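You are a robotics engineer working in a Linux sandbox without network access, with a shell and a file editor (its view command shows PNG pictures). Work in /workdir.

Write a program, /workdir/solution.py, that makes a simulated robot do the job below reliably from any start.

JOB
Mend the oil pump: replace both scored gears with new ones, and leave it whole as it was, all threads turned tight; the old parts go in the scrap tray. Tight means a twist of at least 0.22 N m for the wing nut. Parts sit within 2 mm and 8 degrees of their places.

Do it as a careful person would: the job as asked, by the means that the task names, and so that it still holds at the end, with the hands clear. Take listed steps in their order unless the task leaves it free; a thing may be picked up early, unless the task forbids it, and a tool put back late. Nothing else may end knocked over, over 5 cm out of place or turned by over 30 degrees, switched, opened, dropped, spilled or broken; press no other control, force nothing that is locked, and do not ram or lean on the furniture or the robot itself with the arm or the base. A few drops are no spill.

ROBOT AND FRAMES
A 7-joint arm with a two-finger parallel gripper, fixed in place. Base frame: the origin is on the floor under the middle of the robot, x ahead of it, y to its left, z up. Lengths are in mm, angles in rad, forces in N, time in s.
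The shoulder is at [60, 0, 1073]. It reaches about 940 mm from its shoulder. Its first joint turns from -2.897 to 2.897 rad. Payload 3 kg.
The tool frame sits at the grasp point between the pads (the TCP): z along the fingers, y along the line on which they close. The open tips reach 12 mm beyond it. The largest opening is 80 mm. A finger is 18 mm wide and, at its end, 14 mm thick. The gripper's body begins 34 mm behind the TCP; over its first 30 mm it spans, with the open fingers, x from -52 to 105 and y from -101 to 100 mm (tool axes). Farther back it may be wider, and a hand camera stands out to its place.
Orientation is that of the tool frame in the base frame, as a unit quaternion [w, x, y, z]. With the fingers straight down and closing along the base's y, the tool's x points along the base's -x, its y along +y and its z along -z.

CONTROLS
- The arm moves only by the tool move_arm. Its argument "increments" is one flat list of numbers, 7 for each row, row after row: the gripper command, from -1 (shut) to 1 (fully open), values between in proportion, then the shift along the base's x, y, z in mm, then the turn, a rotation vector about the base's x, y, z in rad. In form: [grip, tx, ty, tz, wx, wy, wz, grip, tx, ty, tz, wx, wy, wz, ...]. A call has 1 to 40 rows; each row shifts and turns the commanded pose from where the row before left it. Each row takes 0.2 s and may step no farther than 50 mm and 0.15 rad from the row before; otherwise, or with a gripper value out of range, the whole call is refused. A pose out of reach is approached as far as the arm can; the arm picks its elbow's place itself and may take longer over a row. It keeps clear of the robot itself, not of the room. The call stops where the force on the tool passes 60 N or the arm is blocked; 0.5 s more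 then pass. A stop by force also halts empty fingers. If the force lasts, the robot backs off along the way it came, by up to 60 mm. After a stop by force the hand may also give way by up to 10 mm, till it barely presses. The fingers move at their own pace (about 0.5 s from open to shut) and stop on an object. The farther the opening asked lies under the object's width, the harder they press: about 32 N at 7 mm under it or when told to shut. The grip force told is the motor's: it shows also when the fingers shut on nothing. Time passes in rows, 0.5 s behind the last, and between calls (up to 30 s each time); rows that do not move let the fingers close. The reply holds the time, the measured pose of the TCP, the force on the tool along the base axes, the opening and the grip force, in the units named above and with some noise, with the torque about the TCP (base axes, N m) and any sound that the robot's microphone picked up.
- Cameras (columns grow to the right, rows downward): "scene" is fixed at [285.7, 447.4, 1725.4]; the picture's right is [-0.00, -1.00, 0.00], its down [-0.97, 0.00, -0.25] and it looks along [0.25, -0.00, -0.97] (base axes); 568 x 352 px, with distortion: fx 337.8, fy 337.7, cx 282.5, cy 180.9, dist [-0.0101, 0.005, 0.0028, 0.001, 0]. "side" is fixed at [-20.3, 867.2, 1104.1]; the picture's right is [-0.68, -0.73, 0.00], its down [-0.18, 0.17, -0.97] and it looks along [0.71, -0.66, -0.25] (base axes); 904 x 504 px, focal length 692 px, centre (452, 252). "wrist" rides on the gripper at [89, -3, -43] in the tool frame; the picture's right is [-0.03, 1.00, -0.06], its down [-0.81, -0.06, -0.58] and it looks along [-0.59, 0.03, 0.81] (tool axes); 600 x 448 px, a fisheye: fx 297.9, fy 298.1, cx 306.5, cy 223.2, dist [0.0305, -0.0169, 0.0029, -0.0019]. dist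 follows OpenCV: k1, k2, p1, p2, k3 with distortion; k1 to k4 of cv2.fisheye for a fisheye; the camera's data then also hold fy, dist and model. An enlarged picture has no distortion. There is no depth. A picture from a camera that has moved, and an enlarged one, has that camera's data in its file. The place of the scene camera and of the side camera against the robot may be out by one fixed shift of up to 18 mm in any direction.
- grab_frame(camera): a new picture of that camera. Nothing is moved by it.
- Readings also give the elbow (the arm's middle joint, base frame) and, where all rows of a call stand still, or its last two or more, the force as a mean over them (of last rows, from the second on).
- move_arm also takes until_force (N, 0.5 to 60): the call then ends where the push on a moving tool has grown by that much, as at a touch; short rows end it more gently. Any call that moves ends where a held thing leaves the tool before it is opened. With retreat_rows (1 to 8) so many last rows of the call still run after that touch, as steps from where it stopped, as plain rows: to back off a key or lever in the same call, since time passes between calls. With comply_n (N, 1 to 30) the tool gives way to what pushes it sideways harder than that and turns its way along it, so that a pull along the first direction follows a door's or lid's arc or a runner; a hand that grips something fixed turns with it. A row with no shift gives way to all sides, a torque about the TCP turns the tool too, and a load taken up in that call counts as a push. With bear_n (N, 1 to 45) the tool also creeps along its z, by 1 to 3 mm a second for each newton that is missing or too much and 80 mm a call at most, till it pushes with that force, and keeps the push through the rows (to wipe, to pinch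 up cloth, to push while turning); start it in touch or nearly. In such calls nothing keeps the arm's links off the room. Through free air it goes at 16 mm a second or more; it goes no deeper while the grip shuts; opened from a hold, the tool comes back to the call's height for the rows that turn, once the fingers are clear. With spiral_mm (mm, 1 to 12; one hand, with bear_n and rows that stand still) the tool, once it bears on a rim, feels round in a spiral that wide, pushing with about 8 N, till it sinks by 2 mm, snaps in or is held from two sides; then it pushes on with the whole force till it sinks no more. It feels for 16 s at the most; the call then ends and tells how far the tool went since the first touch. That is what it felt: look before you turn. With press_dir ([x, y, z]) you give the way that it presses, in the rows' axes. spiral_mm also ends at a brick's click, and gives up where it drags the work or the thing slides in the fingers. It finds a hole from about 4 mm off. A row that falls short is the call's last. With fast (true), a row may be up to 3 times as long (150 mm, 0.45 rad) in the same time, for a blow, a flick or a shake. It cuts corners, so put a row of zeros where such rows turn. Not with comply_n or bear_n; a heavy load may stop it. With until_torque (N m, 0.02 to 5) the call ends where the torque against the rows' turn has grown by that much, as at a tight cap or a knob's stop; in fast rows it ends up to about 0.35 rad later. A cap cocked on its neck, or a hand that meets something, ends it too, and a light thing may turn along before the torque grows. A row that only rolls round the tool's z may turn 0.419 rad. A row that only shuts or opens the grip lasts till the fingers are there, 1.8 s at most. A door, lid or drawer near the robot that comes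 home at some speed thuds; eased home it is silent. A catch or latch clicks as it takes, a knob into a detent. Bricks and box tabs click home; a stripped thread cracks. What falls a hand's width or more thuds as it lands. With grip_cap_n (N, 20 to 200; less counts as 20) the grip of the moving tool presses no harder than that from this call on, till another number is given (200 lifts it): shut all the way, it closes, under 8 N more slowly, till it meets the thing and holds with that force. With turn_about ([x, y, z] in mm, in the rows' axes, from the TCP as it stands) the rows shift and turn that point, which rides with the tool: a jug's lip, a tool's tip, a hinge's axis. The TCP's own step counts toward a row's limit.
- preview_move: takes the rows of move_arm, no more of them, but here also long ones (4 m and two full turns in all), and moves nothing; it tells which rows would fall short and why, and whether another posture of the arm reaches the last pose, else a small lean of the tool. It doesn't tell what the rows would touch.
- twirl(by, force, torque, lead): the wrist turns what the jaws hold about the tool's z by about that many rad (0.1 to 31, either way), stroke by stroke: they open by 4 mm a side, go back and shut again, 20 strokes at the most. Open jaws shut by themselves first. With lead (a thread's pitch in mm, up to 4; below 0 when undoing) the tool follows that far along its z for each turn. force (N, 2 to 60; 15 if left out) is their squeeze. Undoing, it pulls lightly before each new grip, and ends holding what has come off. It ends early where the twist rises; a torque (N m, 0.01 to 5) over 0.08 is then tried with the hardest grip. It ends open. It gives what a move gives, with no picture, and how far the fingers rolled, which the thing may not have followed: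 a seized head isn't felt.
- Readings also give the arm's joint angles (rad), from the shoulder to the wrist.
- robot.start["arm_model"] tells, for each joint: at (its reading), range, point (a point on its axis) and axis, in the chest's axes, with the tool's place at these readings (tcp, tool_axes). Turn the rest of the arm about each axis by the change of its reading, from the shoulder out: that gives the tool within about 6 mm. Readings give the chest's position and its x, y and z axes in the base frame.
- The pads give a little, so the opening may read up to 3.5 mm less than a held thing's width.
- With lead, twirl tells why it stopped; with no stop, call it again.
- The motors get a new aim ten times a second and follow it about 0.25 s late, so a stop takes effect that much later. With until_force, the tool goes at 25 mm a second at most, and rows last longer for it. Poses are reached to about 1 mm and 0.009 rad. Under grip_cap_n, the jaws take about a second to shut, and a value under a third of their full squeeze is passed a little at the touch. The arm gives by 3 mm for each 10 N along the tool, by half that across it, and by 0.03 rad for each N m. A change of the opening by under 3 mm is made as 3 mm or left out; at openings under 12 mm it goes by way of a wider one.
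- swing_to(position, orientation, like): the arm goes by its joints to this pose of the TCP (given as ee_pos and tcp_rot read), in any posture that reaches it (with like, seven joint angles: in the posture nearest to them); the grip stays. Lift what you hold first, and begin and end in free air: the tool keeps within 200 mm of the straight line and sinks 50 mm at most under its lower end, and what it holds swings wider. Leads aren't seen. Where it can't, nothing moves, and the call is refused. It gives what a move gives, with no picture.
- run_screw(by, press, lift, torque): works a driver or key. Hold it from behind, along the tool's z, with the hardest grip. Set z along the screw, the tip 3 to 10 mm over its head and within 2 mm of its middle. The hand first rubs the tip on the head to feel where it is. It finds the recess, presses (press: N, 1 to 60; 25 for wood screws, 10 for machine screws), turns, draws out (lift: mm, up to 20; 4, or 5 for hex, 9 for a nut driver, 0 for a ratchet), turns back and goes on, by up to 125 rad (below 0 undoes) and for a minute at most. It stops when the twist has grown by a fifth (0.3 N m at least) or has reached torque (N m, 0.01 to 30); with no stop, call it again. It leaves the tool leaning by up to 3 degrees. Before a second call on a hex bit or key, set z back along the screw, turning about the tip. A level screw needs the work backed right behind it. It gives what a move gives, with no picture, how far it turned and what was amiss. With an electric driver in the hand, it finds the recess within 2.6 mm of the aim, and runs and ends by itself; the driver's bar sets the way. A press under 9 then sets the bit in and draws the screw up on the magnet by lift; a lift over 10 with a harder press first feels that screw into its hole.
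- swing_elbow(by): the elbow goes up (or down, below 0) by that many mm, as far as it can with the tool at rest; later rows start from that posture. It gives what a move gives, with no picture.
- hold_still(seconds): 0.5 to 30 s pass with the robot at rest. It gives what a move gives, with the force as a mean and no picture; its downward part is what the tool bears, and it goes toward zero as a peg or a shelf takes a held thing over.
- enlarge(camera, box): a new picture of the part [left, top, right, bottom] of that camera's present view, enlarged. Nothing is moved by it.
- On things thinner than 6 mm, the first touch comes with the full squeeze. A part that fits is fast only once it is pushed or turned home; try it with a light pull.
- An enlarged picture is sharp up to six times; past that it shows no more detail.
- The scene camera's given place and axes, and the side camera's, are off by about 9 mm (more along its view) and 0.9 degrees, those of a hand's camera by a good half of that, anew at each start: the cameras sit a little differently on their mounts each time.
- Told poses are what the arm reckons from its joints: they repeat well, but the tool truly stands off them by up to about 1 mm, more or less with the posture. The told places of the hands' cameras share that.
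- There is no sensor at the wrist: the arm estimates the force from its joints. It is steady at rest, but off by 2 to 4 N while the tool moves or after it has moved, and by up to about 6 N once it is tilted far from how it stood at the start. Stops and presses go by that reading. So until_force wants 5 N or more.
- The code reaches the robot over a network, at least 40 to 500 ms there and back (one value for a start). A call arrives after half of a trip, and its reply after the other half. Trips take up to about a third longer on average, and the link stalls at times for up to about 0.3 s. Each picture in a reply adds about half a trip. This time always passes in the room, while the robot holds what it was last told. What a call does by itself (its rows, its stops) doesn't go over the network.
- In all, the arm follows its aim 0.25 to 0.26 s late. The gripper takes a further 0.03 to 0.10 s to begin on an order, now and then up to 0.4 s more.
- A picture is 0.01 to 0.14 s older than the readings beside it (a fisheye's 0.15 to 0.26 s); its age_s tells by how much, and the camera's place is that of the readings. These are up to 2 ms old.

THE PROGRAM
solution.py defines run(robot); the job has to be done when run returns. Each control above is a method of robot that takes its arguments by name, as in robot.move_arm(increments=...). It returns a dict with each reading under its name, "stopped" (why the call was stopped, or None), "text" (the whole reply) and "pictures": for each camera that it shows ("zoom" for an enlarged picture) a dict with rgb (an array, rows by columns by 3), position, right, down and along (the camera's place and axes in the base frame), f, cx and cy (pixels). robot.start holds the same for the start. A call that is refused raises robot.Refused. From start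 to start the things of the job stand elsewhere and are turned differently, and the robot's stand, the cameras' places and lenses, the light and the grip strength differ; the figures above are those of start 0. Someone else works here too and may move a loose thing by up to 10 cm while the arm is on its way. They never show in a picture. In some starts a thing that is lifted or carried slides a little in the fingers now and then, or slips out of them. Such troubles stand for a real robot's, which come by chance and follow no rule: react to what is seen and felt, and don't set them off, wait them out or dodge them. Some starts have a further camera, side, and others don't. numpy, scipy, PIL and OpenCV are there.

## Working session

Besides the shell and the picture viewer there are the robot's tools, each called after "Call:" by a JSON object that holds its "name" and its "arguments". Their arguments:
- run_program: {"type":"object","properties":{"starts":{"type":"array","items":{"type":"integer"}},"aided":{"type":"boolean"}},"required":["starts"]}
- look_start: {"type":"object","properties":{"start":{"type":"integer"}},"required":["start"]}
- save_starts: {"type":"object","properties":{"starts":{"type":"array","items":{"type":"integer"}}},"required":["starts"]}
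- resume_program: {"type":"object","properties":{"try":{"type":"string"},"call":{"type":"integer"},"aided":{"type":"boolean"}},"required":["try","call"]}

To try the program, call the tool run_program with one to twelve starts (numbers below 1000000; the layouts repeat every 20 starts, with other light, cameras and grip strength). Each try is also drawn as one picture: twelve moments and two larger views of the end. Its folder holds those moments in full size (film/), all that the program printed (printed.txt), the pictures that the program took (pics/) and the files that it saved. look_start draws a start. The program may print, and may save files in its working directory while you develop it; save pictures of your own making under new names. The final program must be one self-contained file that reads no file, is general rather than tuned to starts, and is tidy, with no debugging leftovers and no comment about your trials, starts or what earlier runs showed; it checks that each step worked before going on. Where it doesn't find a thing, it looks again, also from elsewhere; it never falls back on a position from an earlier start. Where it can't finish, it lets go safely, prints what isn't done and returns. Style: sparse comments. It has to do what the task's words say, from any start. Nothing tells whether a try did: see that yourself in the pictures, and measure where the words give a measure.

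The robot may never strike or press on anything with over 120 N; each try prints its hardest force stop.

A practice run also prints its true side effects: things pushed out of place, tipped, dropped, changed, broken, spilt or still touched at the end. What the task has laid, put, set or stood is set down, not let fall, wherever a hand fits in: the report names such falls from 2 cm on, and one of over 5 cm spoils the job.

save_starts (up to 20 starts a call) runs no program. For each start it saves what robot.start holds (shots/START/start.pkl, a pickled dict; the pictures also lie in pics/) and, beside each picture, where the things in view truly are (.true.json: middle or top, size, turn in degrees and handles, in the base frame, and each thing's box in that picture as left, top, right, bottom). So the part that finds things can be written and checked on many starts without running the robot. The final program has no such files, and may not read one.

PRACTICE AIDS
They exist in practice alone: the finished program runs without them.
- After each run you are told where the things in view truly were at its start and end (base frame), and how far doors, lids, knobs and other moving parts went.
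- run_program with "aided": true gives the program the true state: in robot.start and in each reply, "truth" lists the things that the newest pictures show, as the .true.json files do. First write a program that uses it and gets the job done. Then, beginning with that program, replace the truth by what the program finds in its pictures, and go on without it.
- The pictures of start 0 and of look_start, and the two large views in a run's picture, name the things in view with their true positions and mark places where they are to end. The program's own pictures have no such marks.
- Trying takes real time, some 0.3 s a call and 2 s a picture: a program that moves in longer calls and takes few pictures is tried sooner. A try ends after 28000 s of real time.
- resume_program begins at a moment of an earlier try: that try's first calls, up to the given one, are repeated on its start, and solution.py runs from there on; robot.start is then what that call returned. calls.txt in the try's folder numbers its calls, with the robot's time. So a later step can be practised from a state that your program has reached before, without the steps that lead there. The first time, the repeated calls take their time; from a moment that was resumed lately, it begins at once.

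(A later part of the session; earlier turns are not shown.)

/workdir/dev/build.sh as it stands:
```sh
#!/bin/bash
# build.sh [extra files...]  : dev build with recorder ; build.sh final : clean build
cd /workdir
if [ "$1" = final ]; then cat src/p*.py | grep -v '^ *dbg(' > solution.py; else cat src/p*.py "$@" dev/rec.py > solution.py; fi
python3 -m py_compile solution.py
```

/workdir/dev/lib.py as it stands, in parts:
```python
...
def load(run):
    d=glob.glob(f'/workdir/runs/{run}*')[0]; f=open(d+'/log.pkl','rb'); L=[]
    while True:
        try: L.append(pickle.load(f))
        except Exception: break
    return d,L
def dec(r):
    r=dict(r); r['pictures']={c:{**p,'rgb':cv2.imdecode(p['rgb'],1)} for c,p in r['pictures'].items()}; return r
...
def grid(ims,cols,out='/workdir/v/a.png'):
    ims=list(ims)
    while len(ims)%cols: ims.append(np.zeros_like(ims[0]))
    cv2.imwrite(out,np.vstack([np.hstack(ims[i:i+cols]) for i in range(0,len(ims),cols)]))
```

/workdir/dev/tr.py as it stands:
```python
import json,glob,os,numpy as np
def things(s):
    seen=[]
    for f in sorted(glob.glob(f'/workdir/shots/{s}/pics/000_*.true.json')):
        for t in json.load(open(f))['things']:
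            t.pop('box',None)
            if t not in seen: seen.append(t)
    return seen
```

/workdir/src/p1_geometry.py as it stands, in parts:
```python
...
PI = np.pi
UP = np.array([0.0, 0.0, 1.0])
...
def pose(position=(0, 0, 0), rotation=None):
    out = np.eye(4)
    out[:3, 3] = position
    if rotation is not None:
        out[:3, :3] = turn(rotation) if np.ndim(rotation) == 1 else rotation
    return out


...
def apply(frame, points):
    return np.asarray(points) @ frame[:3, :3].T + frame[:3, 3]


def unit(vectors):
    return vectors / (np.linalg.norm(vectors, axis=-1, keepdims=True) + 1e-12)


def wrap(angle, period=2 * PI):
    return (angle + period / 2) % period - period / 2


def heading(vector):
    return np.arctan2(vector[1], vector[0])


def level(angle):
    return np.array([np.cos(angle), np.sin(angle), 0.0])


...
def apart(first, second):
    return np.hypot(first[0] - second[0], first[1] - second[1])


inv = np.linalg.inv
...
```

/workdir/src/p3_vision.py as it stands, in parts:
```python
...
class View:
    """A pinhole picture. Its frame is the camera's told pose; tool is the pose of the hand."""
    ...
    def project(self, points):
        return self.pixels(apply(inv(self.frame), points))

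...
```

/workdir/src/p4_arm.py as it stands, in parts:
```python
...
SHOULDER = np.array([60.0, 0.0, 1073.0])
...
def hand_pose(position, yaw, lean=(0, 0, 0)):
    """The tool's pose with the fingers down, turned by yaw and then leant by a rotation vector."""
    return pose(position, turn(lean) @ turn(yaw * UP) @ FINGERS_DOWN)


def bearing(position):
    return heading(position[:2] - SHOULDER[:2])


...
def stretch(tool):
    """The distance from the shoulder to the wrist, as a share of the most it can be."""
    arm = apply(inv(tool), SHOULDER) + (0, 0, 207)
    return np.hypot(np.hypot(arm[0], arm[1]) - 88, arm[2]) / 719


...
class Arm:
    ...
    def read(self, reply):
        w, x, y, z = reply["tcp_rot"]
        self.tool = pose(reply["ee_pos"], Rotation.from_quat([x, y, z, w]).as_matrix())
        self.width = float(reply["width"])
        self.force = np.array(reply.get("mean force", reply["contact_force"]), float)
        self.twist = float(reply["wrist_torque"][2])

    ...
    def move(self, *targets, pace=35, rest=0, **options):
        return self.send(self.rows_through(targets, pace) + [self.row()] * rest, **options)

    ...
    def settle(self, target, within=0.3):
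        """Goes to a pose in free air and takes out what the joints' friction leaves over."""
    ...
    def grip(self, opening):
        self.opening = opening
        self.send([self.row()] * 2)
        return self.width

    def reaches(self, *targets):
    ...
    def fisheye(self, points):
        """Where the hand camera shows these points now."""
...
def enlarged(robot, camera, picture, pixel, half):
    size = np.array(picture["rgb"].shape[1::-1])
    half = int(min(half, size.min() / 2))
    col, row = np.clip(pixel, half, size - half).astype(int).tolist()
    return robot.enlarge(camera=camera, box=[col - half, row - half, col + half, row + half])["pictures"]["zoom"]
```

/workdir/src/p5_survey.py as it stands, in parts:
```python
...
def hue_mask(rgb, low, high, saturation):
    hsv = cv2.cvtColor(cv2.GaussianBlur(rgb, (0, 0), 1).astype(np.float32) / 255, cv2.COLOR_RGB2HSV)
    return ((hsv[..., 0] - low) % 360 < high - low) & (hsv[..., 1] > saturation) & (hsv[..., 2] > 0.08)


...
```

View /workdir/v/a.png

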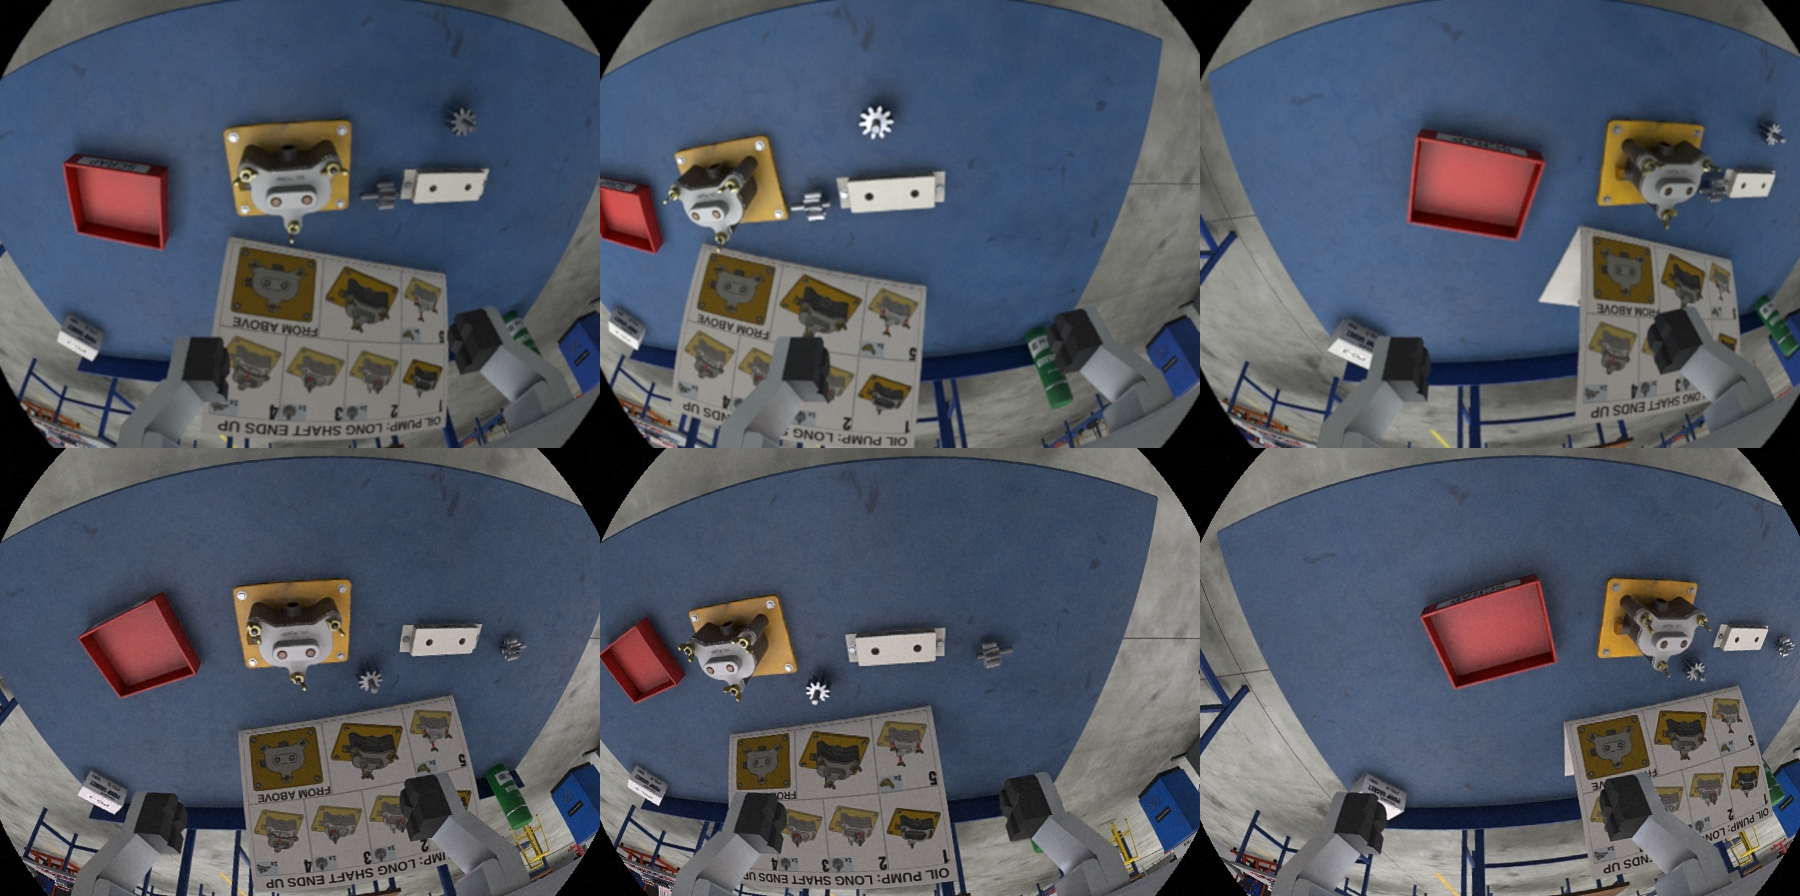

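View /workdir/start0/pics/000_side.png

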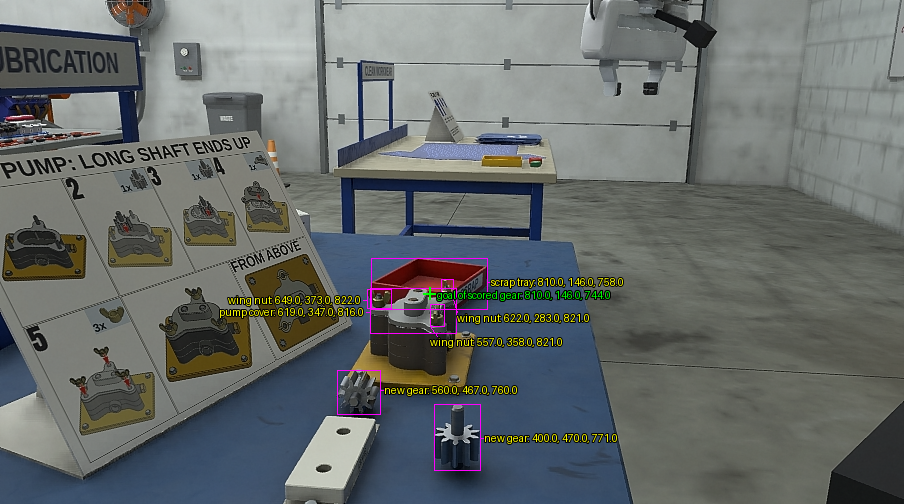

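```bash
cd /workdir && python3 - <<'E'
exec(open('dev/tr.py').read())
for t in things(0): print(t)
for t in things(13): 
    if 'gear' in t['name']: print(t)
E
cat runs/012_start0/log.txt | cut -c1-200 | tail -32; ls runs/012_start0
```

```text
{'name': 'new gear', 'centre': [400.0, 470.0, 771.0], 'size': [42.0, 40.0, 62.0], 'yaw': 60.0, 'tilt': 0, 'foot_top_z': [740.0, 801.0]}
{'name': 'new gear', 'centre': [560.0, 467.0, 760.0], 'size': [42.0, 40.0, 62.0], 'yaw': -137.0, 'tilt': 90, 'foot_top_z': [731.0, 789.0]}
{'name': 'pump cover', 'centre': [619.0, 347.0, 816.0], 'size': [123.0, 103.0, 25.0], 'yaw': -49.0, 'tilt': 0, 'foot_top_z': [803.0, 828.0]}
{'name': 'wing nut', 'centre': [557.0, 358.0, 821.0], 'size': [32.0, 15.0, 20.0], 'yaw': -49.0, 'tilt': 0, 'foot_top_z': [810.0, 831.0]}
{'name': 'wing nut', 'centre': [622.0, 283.0, 821.0], 'size': [32.0, 15.0, 20.0], 'yaw': 151.0, 'tilt': 0, 'foot_top_z': [811.0, 831.0]}
{'name': 'wing nut', 'centre': [649.0, 373.0, 822.0], 'size': [32.0, 15.0, 20.0], 'yaw': 23.0, 'tilt': 0, 'foot_top_z': [812.0, 832.0]}
{'name': 'scored gear', 'centre': [602.0, 356.0, 798.0], 'size': [42.0, 40.0, 62.0], 'yaw': -49.0, 'tilt': 0, 'foot_top_z': [768.0, 829.0]}
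{'name': 'scored gear', 'centre': [626.0, 328.0, 798.0], 'size': [42.0, 40.0, 62.0], 'yaw': -31.0, 'tilt': 0, 'foot_top_z': [768.0, 829.0]}
{'name': 'scrap tray', 'top': [810.0, 146.0, 744.0], 'size': [156.0, 121.0], 'yaw': -65.0}
{'name': 'scrap tray', 'centre': [810.0, 146.0, 758.0], 'size': [168.0, 134.0, 36.0], 'yaw': -65.0, 'tilt': 0, 'foot_top_z': [740.0, 775.0]}
{'name': 'new gear', 'centre': [256.0, 696.0, 755.0], 'size': [41.0, 40.0, 61.0], 'yaw': 62.0, 'tilt': 90, 'foot_top_z': [726.0, 783.0]}
{'name': 'new gear', 'centre': [506.0, 543.0, 765.0], 'size': [41.0, 40.0, 61.0], 'yaw': 70.0, 'tilt': 0, 'foot_top_z': [735.0, 795.0]}
{'name': 'scored gear', 'centre': [523.0, 409.0, 792.0], 'size': [41.0, 40.0, 61.0], 'yaw': -40.0, 'tilt': 0, 'foot_top_z': [762.0, 823.0]}
{'name': 'scored gear', 'centre': [550.0, 386.0, 792.0], 'size': [41.0, 40.0, 61.0], 'yaw': -22.0, 'tilt': 0, 'foot_top_z': [762.0, 823.0]}
   ~fit match<from_hand<rough<gather 2 score 0.67 [ 1.92  4.19 -5.61 -0.    0.   -0.01]
4 t4 move move<gather p[504.0,282.0,1062.9] F[0.7,1.5,0.1] Tz0.2 w80.0 q7 -0.007  
5 t4 enla enlarged<look<gather {'camera': 'wrist'} 
   ~fit match<gather<run<run 2 score 0.70 [-2.81 -0.26 -0.26 -0.   -0.    0.  ]
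6 t6 move move<gather p[526.9,301.8,907.6] F[-1.6,0.6,2.3] Tz0.09 w80.0 q7 0.279  
7 t6 enla enlarged<look<gather {'camera': 'wrist'} 
   ~fit match<gather<run<run 2 score 0.69 [ 2.95  2.24 -2.39  0.   -0.01 -0.  ]
8 t10 move move<gather p[587.8,367.3,923.4] F[-1.1,0.1,1.2] Tz0.03 w80.0 q7 1.449  
9 t10 enla enlarged<look<gather {'camera': 'wrist'} 
   ~fit match<gather<run<run 2 score 0.67 [ 1.81 -0.34 -2.08  0.    0.    0.04]
10 t14 move move<gather p[606.6,301.2,916.3] F[1.2,2.3,0.1] Tz-0.13 w80.0 q7 -0.302  
11 t14 enla enlarged<look<gather {'camera': 'wrist'} 
   ~fit match<gather<run<run 2 score 0.67 [ 1.49  1.18 -5.44 -0.   -0.   -0.  ]
12 t18 move move<gather p[568.0,364.9,919.6] F[-1.2,0.7,1.3] Tz-0.03 w80.0 q7 -0.03  
13 t18 enla enlarged<look<gather {'camera': 'wrist'} 
   ~fit match<gather<run<run 2 score 0.67 [-0.24  0.14 -0.07 -0.   -0.   -0.  ]
14 t21 move move<gather p[614.9,322.5,923.5] F[0.4,2.8,0.5] Tz0.0 w80.0 q7 -1.372  
15 t21 enla enlarged<look<gather {'camera': 'wrist'} 
   ~fit match<gather<run<run 2 score 0.66 [ 0.76 -0.24 -3.63 -0.   -0.    0.04]
16 t24 move move<gather p[622.0,337.2,925.8] F[-1.1,1.5,0.7] Tz-0.1 w80.0 q7 -2.447  
17 t24 enla enlarged<look<gather {'camera': 'wrist'} 
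   ~fit match<gather<run<run 2 score 0.66 [ 0.94 -0.45 -4.73  0.   -0.   -0.  ]
   ~fit run<run<run<<module> 14 score 0.66 [ 0.02 -0.03  0.15 -0.    0.    0.    0.    0.01 -0.34 -0.    0.  ]
   # RESULT [615.1  341.95 739.14] -49.162093877188475 1.0279708871353814 [ 87.49 -13.39 -40.46] [ 90.01  -3.88 -42.28]
18 t30 move move p[532.1,292.0,1084.7] F[1.1,1.1,1.3] Tz0.02 w80.0 q7 -0.155  
19 t30 grab picture {'camera': 'wrist'} 
20 t33 move move p[369.4,481.0,1085.4] F[0.3,1.0,0.9] Tz-0.13 w80.0 q7 0.323  
21 t33 grab picture {'camera': 'wrist'} 
22 t37 move move p[696.3,102.8,1084.9] F[0.3,1.9,1.0] Tz0.01 w80.0 q7 -0.504  
23 t37 grab picture {'camera': 'wrist'} 
24 t37 enla enlarged<look {'camera': 'wrist'} 
wall 29 cpu 3
cal.pkl
calls.txt
film
film.png
log.pkl
log.txt
pics
printed.txt
solution.py
```

```bash
cd /workdir && cat > /tmp/a.py <<'E'
exec(open('/workdir/dev/lib.py').read()); exec(open('/workdir/dev/tr.py').read())
ims=[]
for s in range(20):
    T=things(s); g=[t for t in T if t['name']=='scored gear']
    st=pickle.load(open(f'/workdir/shots/{s}/start.pkl','rb'))
    if len(g)<2: print(s,'no gears',[t['name'] for t in T]); ims.append(np.zeros((300,450,3),np.uint8)); continue
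    c=np.mean([t['centre'] for t in g],0); yaw=np.radians(g[0]['yaw']); z=g[0]['foot_top_z'][0]-27.5
    P=pose((c[0],c[1],z),yaw*UP)
    v=View(st['pictures']['scene'])
    X,Y=np.meshgrid(np.linspace(-560,560,450),np.linspace(400,-350,300))
    px=v.project(apply(P,np.stack([X,Y,0*X],-1))).astype(np.float32)
    im=cv2.remap(v.rgb[:,:,::-1],px,None,cv2.INTER_CUBIC)
    def q(p):
        l=apply(inv(P),p); return int((l[0]+560)/1120*450),int((400-l[1])/750*300)
    out=[]
    for t in T:
        if t['name']=='new gear': cv2.circle(im,q(t['centre']),10,(0,255,0) if t['tilt']==0 else (0,0,255),1); out.append((apply(inv(P),t['centre'])[:2].round().tolist(),t['tilt'],round(apart(t['centre'],SHOULDER))))
    for r in (400,600,800): cv2.circle(im,q(SHOULDER),int(r/2.49),(0,255,255),1)
    cv2.putText(im,str(s),(5,20),0,.7,(0,255,255),2); ims.append(im); print(s,out,round(np.degrees(wrap(yaw+PI/2-bearing(c)))))
grid(ims,4)
E
python3 /tmp/a.py
```

```text
0 [([-237.0, -78.0], 0, 580), ([-130.0, 41.0], 90, 684)] 9
1 [([-143.0, 0.0], 0, 730), ([-160.0, -98.0], 0, 631)] 14
2 [([-324.0, -54.0], 0, 574), ([-249.0, 174.0], 0, 772)] 10
3 [([-302.0, -8.0], 0, 712), ([-126.0, 90.0], 0, 800)] 14
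4 [([-228.0, 127.0], 0, 772), ([-117.0, -98.0], 0, 536)] 9
5 [([-194.0, 126.0], 0, 865), ([-343.0, 12.0], 0, 786)] 7
6 [([60.0, -129.0], 0, 454), ([-165.0, 21.0], 0, 599)] 5
7 [([-11.0, -123.0], 0, 524), ([-75.0, 100.0], 0, 728)] 15
8 [([-400.0, 117.0], 0, 811), ([-96.0, -89.0], 0, 530)] 5
9 [([-292.0, 118.0], 0, 739), ([-70.0, 133.0], 0, 707)] 3
10 [([-212.0, -72.0], 0, 521), ([-118.0, -114.0], 0, 467)] 9
11 [([-64.0, -129.0], 0, 513), ([-220.0, 207.0], 0, 840)] 15
12 [([-34.0, -122.0], 0, 453), ([-130.0, 3.0], 0, 548)] 21
13 [([-407.0, 48.0], 90, 723), ([-117.0, 92.0], 0, 703)] 10
14 [([-128.0, -72.0], 0, 654), ([-309.0, -11.0], 0, 751)] 6
15 no gears ['new gear', 'new gear', 'pump cover', 'wing nut', 'wing nut', 'wing nut', 'scrap tray']
16 [([-191.0, 137.0], 0, 673), ([-118.0, -101.0], 0, 447)] 23
17 [([-142.0, -106.0], 0, 606), ([-324.0, 126.0], 0, 881)] 1
18 [([-15.0, -110.0], 0, 545), ([-394.0, -3.0], 0, 695)] 11
19 no gears ['new gear', 'new gear', 'pump cover', 'wing nut', 'wing nut', 'wing nut', 'scrap tray']
```

View /workdir/v/a.png

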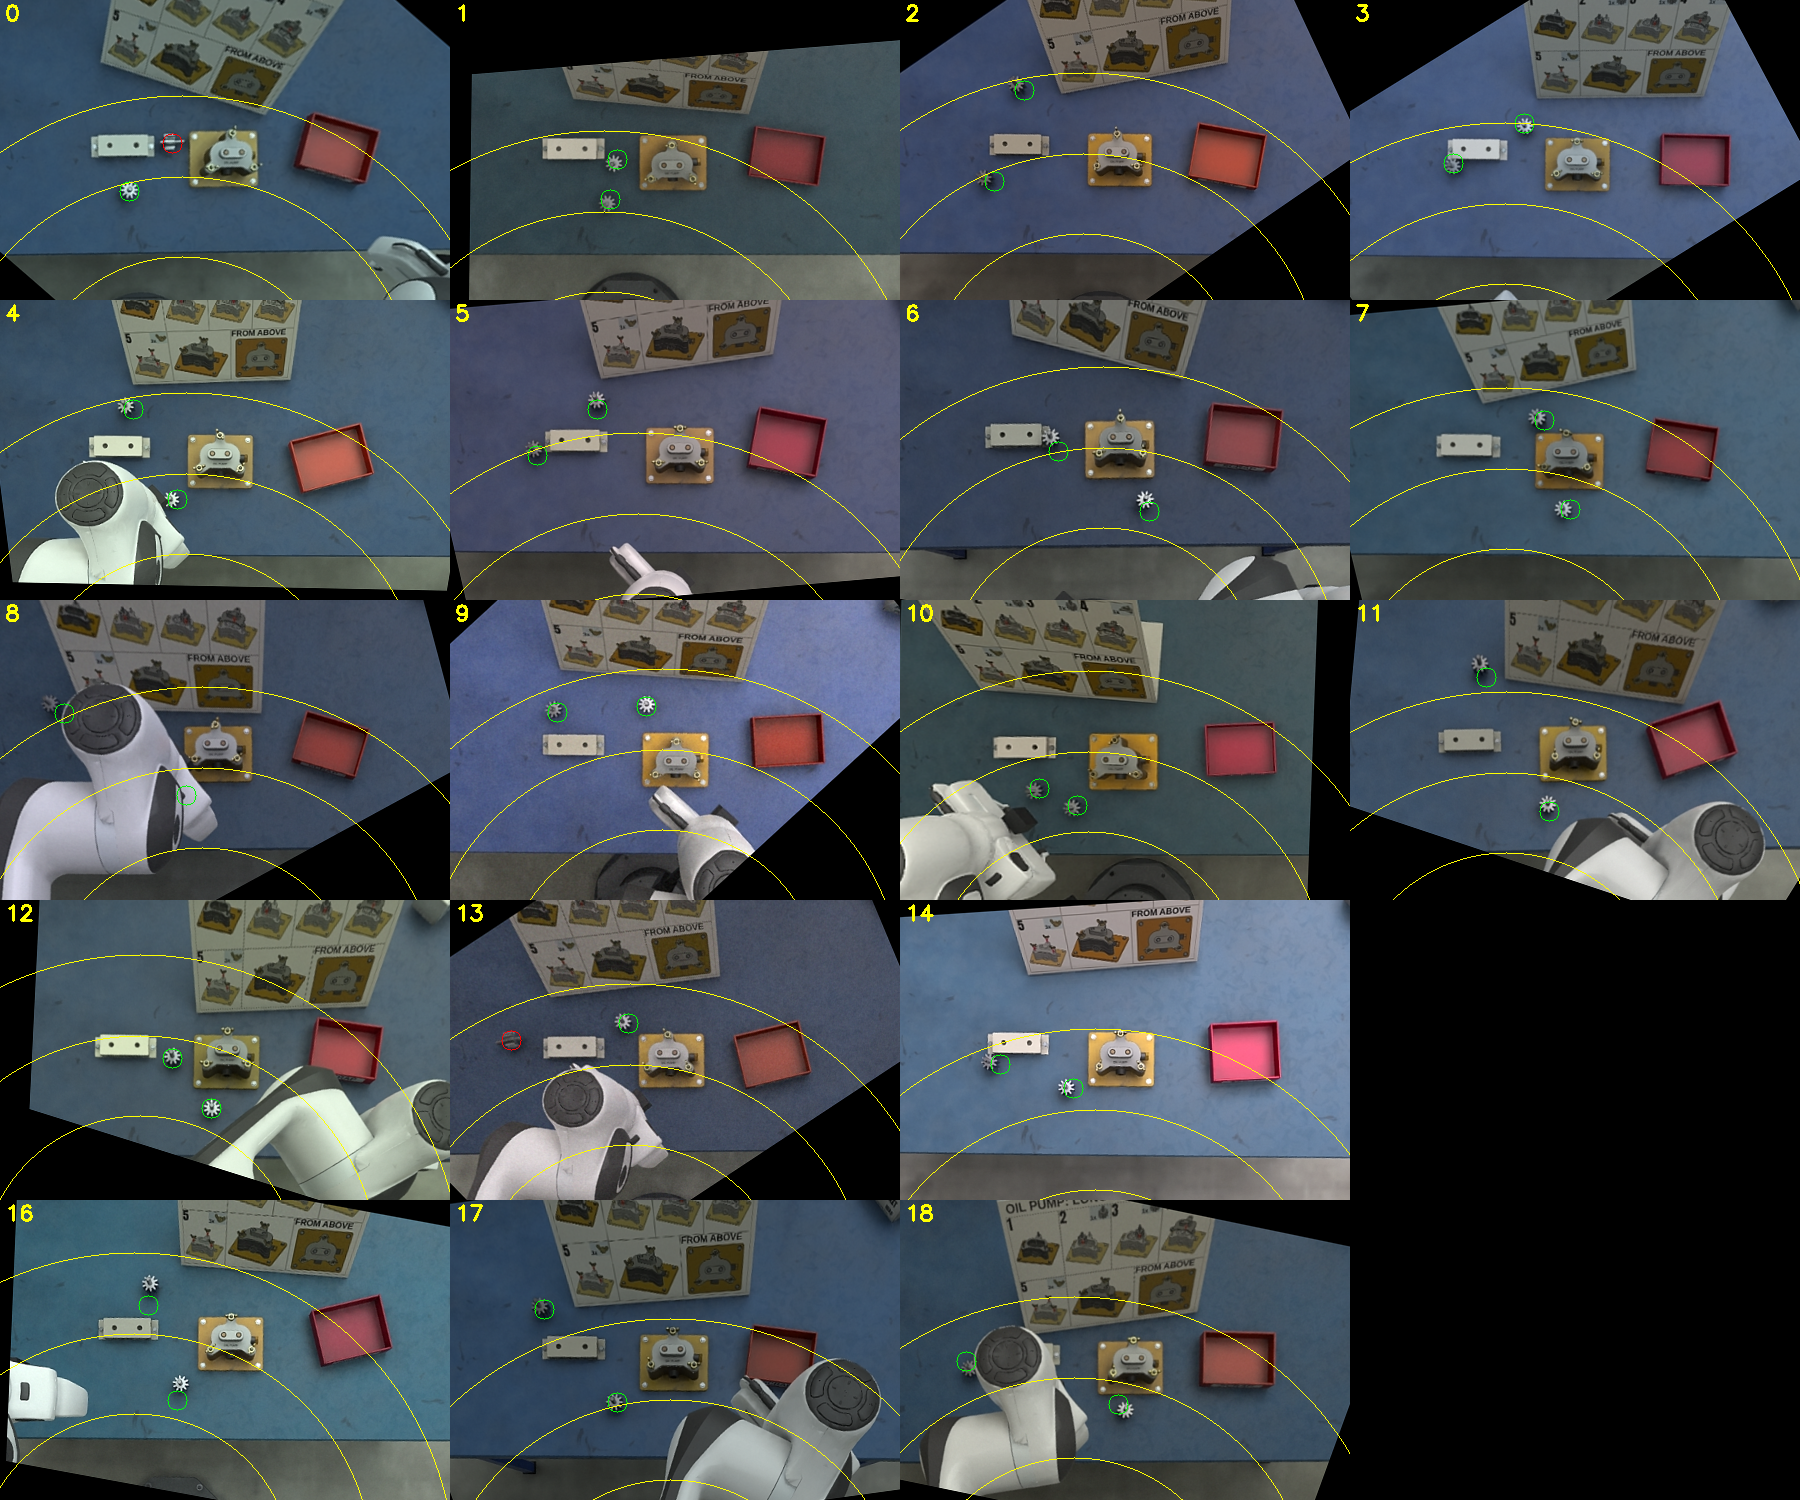

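```bash
cd /workdir && cat > dev/t_hand.py <<'E'
def run(robot):
    arm = Arm(robot)
    pic = robot.start['pictures']['side']; v = View(pic)
    p = np.array([480., 400, 1050]); a = heading(p - v.frame[:3,3])
    for yaw, op in ((a, 80), (a+PI/2, 80), (a+PI/2, 20), (a+PI, 20)):
        arm.opening = op
        arm.move(hand_pose(p, yaw), rest=4)
        enlarged(robot, 'side', pic, v.project(p + 90*UP), 150)
    for lean in (0.9, -0.9, 1.5):
        t = hand_pose((600,300,770), 0.5, lean*level(0.5+PI/2))
        print(arm.reaches(t), stretch(t))
    print(robot.preview_move(increments=[1,600,0,0,0,0,0]))
    print(robot.preview_move(increments=[1,60,0,0,0,0,0]))
    print(arm.grip(0), arm.grip(26), arm.settle(hand_pose((600,300,950),0.3)), arm.tool)
E
dev/build.sh dev/t_hand.py
```

```text
(no output)
```

Call:
{"name": "run_program", "arguments": {"starts": [0]}}

```text
start 0: the program ran to its end; ended at 24 s after 20 calls; force stops 0; side effects: none; picture: runs/013_start0/film.png
truly, at the start (base frame, mm): new gear middle [400.0, 470.0, 771.0], turned 60.0 degrees; new gear middle [560.0, 467.0, 760.0], turned -137.0 degrees; pump cover middle [619.0, 347.0, 816.0], turned -49.0 degrees; wing nut middle [557.0, 358.0, 821.0], turned -49.0 degrees; wing nut middle [622.0, 283.0, 821.0], turned 151.0 degrees; wing nut middle [649.0, 373.0, 822.0], turned 23.0 degrees; scored gear middle [602.0, 356.0, 798.0], turned -49.0 degrees; scored gear middle [626.0, 328.0, 798.0], turned -31.0 degrees; scrap tray top [810.0, 146.0, 744.0], turned -65.0 degrees; scrap tray middle [810.0, 146.0, 758.0], turned -65.0 degrees
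truly, at the end (base frame, mm): new gear middle [400.0, 470.0, 771.0], turned 60.0 degrees; new gear middle [560.0, 467.0, 760.0], turned -137.0 degrees; pump cover middle [619.0, 347.0, 816.0], turned -49.0 degrees; wing nut middle [557.0, 358.0, 821.0], turned -49.0 degrees; wing nut middle [622.0, 283.0, 821.0], turned 151.0 degrees; wing nut middle [649.0, 373.0, 822.0], turned 23.0 degrees; scored gear middle [602.0, 356.0, 798.0], turned -49.0 degrees; scored gear middle [626.0, 328.0, 798.0], turned -31.0 degrees; scrap tray top [810.0, 146.0, 744.0], turned -65.0 degrees; scrap tray middle [810.0, 146.0, 758.0], turned -65.0 degrees; leaflet middle [777.0, 571.0, 876.0], turned -68.0 degrees
False 1.019192353481055
True 0.6521764544826925
False 1.1713774496253022
{'stopped': None, 'text': 'would fall short: row 1 (row 1: the arm is stretched; short by 347.0 mm and 0.0 rad; no clear posture reaches the last pose from here)', 'would fall short': 'row 1 (row 1: the arm is stretched; short by 347.0 mm and 0.0 rad; no clear posture reaches the last pose from here)', 'pictures': {}}
{'stopped': None, 'text': 'every row is in reach', 'every row is in reach': '', 'pictures': {}}
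0.0 26.0 True [[ -0.96  -0.29  -0.   600.  ]
 [ -0.29   0.96   0.   300.3 ]
 [ -0.     0.    -1.   950.4 ]
 [  0.     0.     0.     1.  ]]
```

```bash
cd /workdir && cat > /tmp/a.py <<'E'
exec(open('/workdir/dev/lib.py').read())
d,L=load('013_start0'); ims=[]
for n,kw,r in L:
    if 'ee_pos' in r:
        w,x,y,z=r['tcp_rot']; T=pose(r['ee_pos'],Rotation.from_quat([x,y,z,w]).as_matrix())
    if n=='enlarge':
        v=View(dec(r)['pictures']['zoom']); im=v.rgb[:,:,::-1].copy()
        ax=1 if len(ims) in (0,3) else 0
        for a in range(-120,121,20):
            for z in range(-220,21,20):
                p=np.zeros(3); p[ax]=a; p[2]=z
                cv2.circle(im,tuple(v.project(apply(T,p)).round().astype(int).tolist()),3 if a%100==0 and z%100==0 else 1,(0,0,255),-1)
        ims.append(im)
grid(ims[:3],3)
E
python3 /tmp/a.py; tail -8 runs/013_start0/log.txt | cut -c1-170
```

```text
14 t16 move grip p[480.4,400.1,1050.2] F[0.8,1.2,1.9] Tz0.04 w0.0 q7 -1.564  
15 t17 move grip p[480.4,400.1,1050.2] F[0.6,1.3,1.9] Tz0.05 w26.0 q7 -1.564  
16 t21 move move<settle p[600.5,300.6,950.8] F[-0.1,1.1,0.2] Tz0.17 w26.0 q7 0.291  
17 t22 move settle p[599.9,300.4,950.3] F[0.1,1.0,1.3] Tz0.02 w26.0 q7 0.283  
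18 t22 move settle p[599.7,299.5,950.2] F[-0.2,2.0,1.1] Tz0.02 w26.0 q7 0.281  
19 t23 move settle p[600.2,300.4,949.5] F[0.8,1.8,0.8] Tz0.03 w26.0 q7 0.298  
20 t24 move settle p[600.0,300.3,950.4] F[-0.1,2.2,0.6] Tz0.01 w26.0 q7 0.291  
wall 13 cpu 0
```

View /workdir/v/a.png

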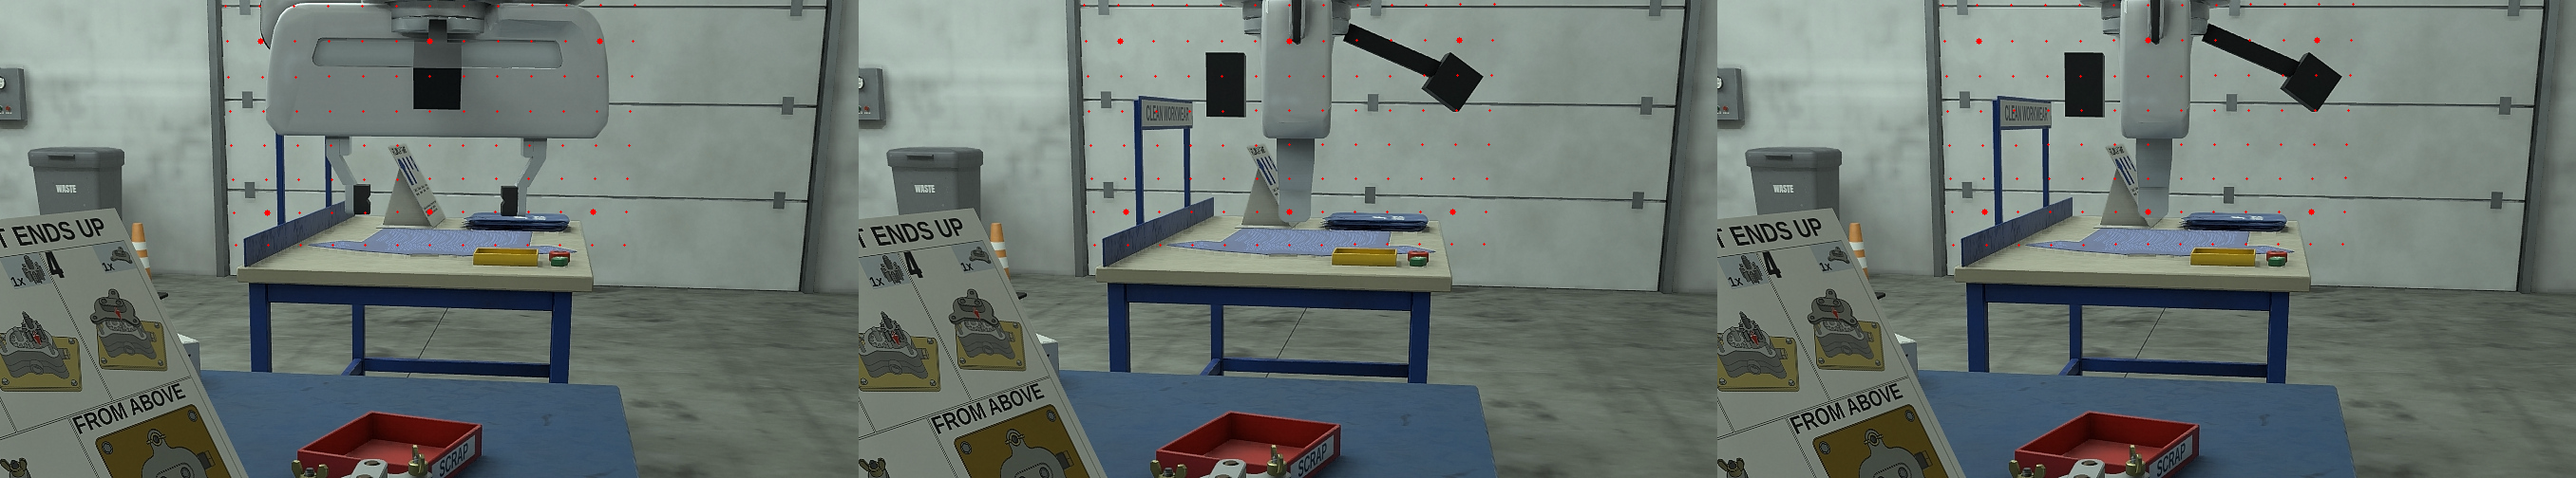

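```bash
cd /workdir && sed -i 's/grid(ims\[:3\],3)/a=ims[3][:300,200:700]/' /tmp/a.py && cat >> /tmp/a.py <<'E'
b=[pickle.load(open(f'runs/003_start0/z0{i}.pkl','rb')) for i in (16,17)]
print(b[0].keys())
b=[cv2.resize((z['z'] if 'z' in z else z)['rgb'][:,:,::-1],(300,300)) for z in b]
cv2.imwrite('v/a.png',np.hstack([a]+b))
E
python3 /tmp/a.py
```

```text
Traceback (most recent call last):
  File "/tmp/a.py", line 15, in <module>
    b=[pickle.load(open(f'runs/003_start0/z0{i}.pkl','rb')) for i in (16,17)]
                   ~~~~^^^^^^^^^^^^^^^^^^^^^^^^^^^^^^^^^^^
FileNotFoundError: [Errno 2] No such file or directory: 'runs/003_start0/z016.pkl'
```

View /workdir/v/a.png

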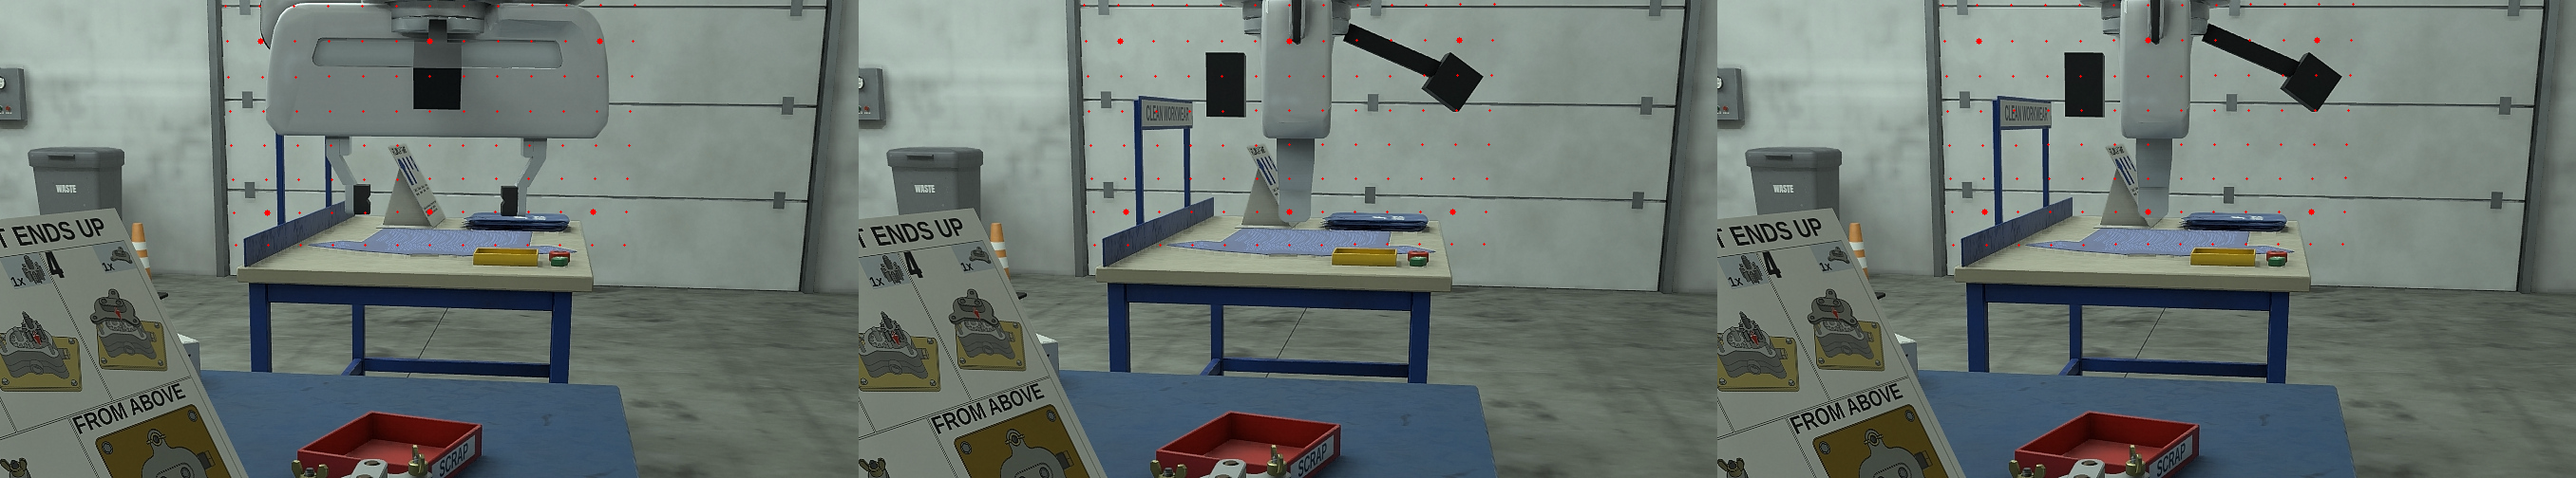

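```bash
cd /workdir && ls runs/003_start0 | tr '\n' ' '; head -n -4 /tmp/a.py > /tmp/b.py; cat >> /tmp/b.py <<'E'
cv2.imwrite('v/a.png',a)
# holder height from the survey's fisheye pictures
d,L=load('012_start0'); pump,k,me,mount=pickle.load(open(d+'/cal.pkl','rb'))
st=dec(L[0][2]); v=View(st['pictures']['side'])
crop=cv2.resize(v.rgb[350:504,260:500,::-1],None,fx=300/154,fy=300/154,interpolation=cv2.INTER_CUBIC)
cv2.imwrite('v/a.png',np.hstack([a,crop]))
P=[]
for n,kw,r in L:
    if 'ee_pos' in r:
        w,x,y,z=r['tcp_rot']; T=pose(r['ee_pos'],Rotation.from_quat([x,y,z,w]).as_matrix())
    if n=='grab_frame' and kw['camera']=='wrist': P.append((T@me@mount,r['pictures']['wrist']))
def ray(i,px):
    C,l=P[i]; u=cv2.fisheye.undistortPoints(np.array([[px]],float),np.array([[l['f'],0,l['cx']],[0,l['fy'],l['cy']],[0,0,1]]),np.array(l['dist'][:4]))[0,0]
    return C[:3,3],unit(C[:3,:3]@np.r_[u,1])
R=[ray(0,(433,188.5)),ray(1,(276,195)),ray(2,(543.5,185))]
A=sum(np.eye(3)-np.outer(d,d) for o,d in R); b=sum((np.eye(3)-np.outer(d,d))@o for o,d in R)
print(apply(inv(pump),np.linalg.solve(A,b)))
E
python3 /tmp/b.py
```

```text
calls.txt film film.png pics printed.txt solution.py z000_top.pkl z001_nut.pkl z002_nut.pkl z003_nut.pkl z004_obl.pkl z005_nut.pkl z006_nut.pkl z007_nut.pkl z008_obl.pkl z009_nut.pkl z010_nut.pkl z011_nut.pkl z012_gear.pkl z013_gear.pkl z014_gear.pkl z015_gear.pkl z016_block.pkl z017_block.pkl [-224.74   38.48    9.1 ]
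```

View /workdir/v/a.png

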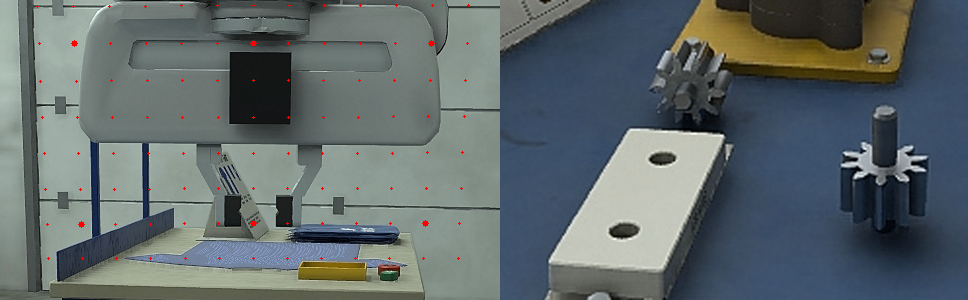

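```bash
cd /workdir
cat > /tmp/a.py <<'E'
exec(open('/workdir/dev/lib.py').read())
class R: pass
ims=[]
for s in (0,1,8,13):
    d,L=load(f'012_start{s}/' [:-1]) if s!=1 else load('012_start1/')
    pump,k,me,mount=pickle.load(open(d+'/cal.pkl','rb'))
    r=R(); r.start=dec(L[0][2]); arm=Arm(r); arm.mount_error=me
    X,Y=np.meshgrid(np.arange(-650,650,2.),np.arange(-380,340,2.)); cells=apply(pump,np.stack([X,Y,0*X],-1))
    plans=[]
    for n,kw,r in L:
        if 'ee_pos' in r: arm.read(r)
        if n=='grab_frame' and kw['camera']=='wrist':
            plans.append(cv2.remap(dec(r)['pictures']['wrist']['rgb'],arm.fisheye(cells).astype(np.float32),None,cv2.INTER_LINEAR))
    B=[]
    for p in plans:
        c=cv2.GaussianBlur(p.astype(np.float32),(0,0),0.8)+4
        blue=np.log(c[...,2]/c[...,0])
        near=(np.hypot(X,Y+60)<190)&p.any(2)
        ref=np.median(blue[near&hue_mask(p,165,275,.15)])
        B.append(blue/ref); print(s,ref,np.median(blue[(abs(X)<100)&(Y>250)]))
    m=np.max(B,0)
    ims+=[plans[0][::-1,:,::-1],cv2.cvtColor(np.clip(m*200,0,255).astype(np.uint8)[::-1],8),cv2.cvtColor(((m>.7)*255).astype(np.uint8)[::-1],8)]
grid(ims,3)
E
python3 /tmp/a.py
```

```text
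0 0.56235194 -0.7521912
0 0.51337886 -0.13630232
0 0.635632 -0.44222462Traceback (most recent call last):
  File "/tmp/a.py", line 5, in <module>
    d,L=load(f'012_start{s}/' [:-1]) if s!=1 else load('012_start1/')
                                                  ~~~~^^^^^^^^^^^^^^^
  File "<string>", line 6, in load
NotADirectoryError: [Errno 20] Not a directory: '/workdir/runs/012_start1/log.txt/log.pkl'
```

View /workdir/v/a.png

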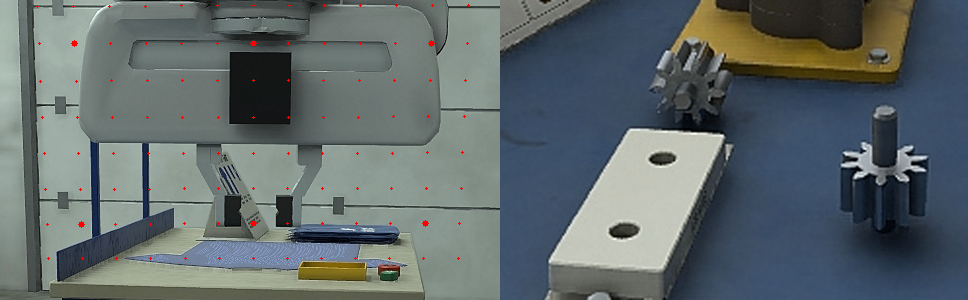

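```bash
cd /workdir && sed -i "s|d=glob.glob(f'/workdir/runs/{run}\*')\[0\]|d=sorted(glob.glob(f'/workdir/runs/{run}*'))[0]|" dev/lib.py && sed -i "s|d,L=load(f'012_start{s}/' .*|d,L=load(f'012_start{s}')|" /tmp/a.py && python3 /tmp/a.py
```

```text
0 0.56235194 -0.7521912
0 0.51337886 -0.13630232
0 0.635632 -0.44222462
1 0.34242484 -0.06662699
1 0.3177893 -0.06026228
1 0.37955052 -0.45792115
8 0.25283274 -0.15656616
8 0.23697646 -0.11723842
8 0.2879932 -0.12736133
13 0.4092534 -0.26896793
13 0.3855911 -0.21272463
13 0.43146482 -0.15368497
```

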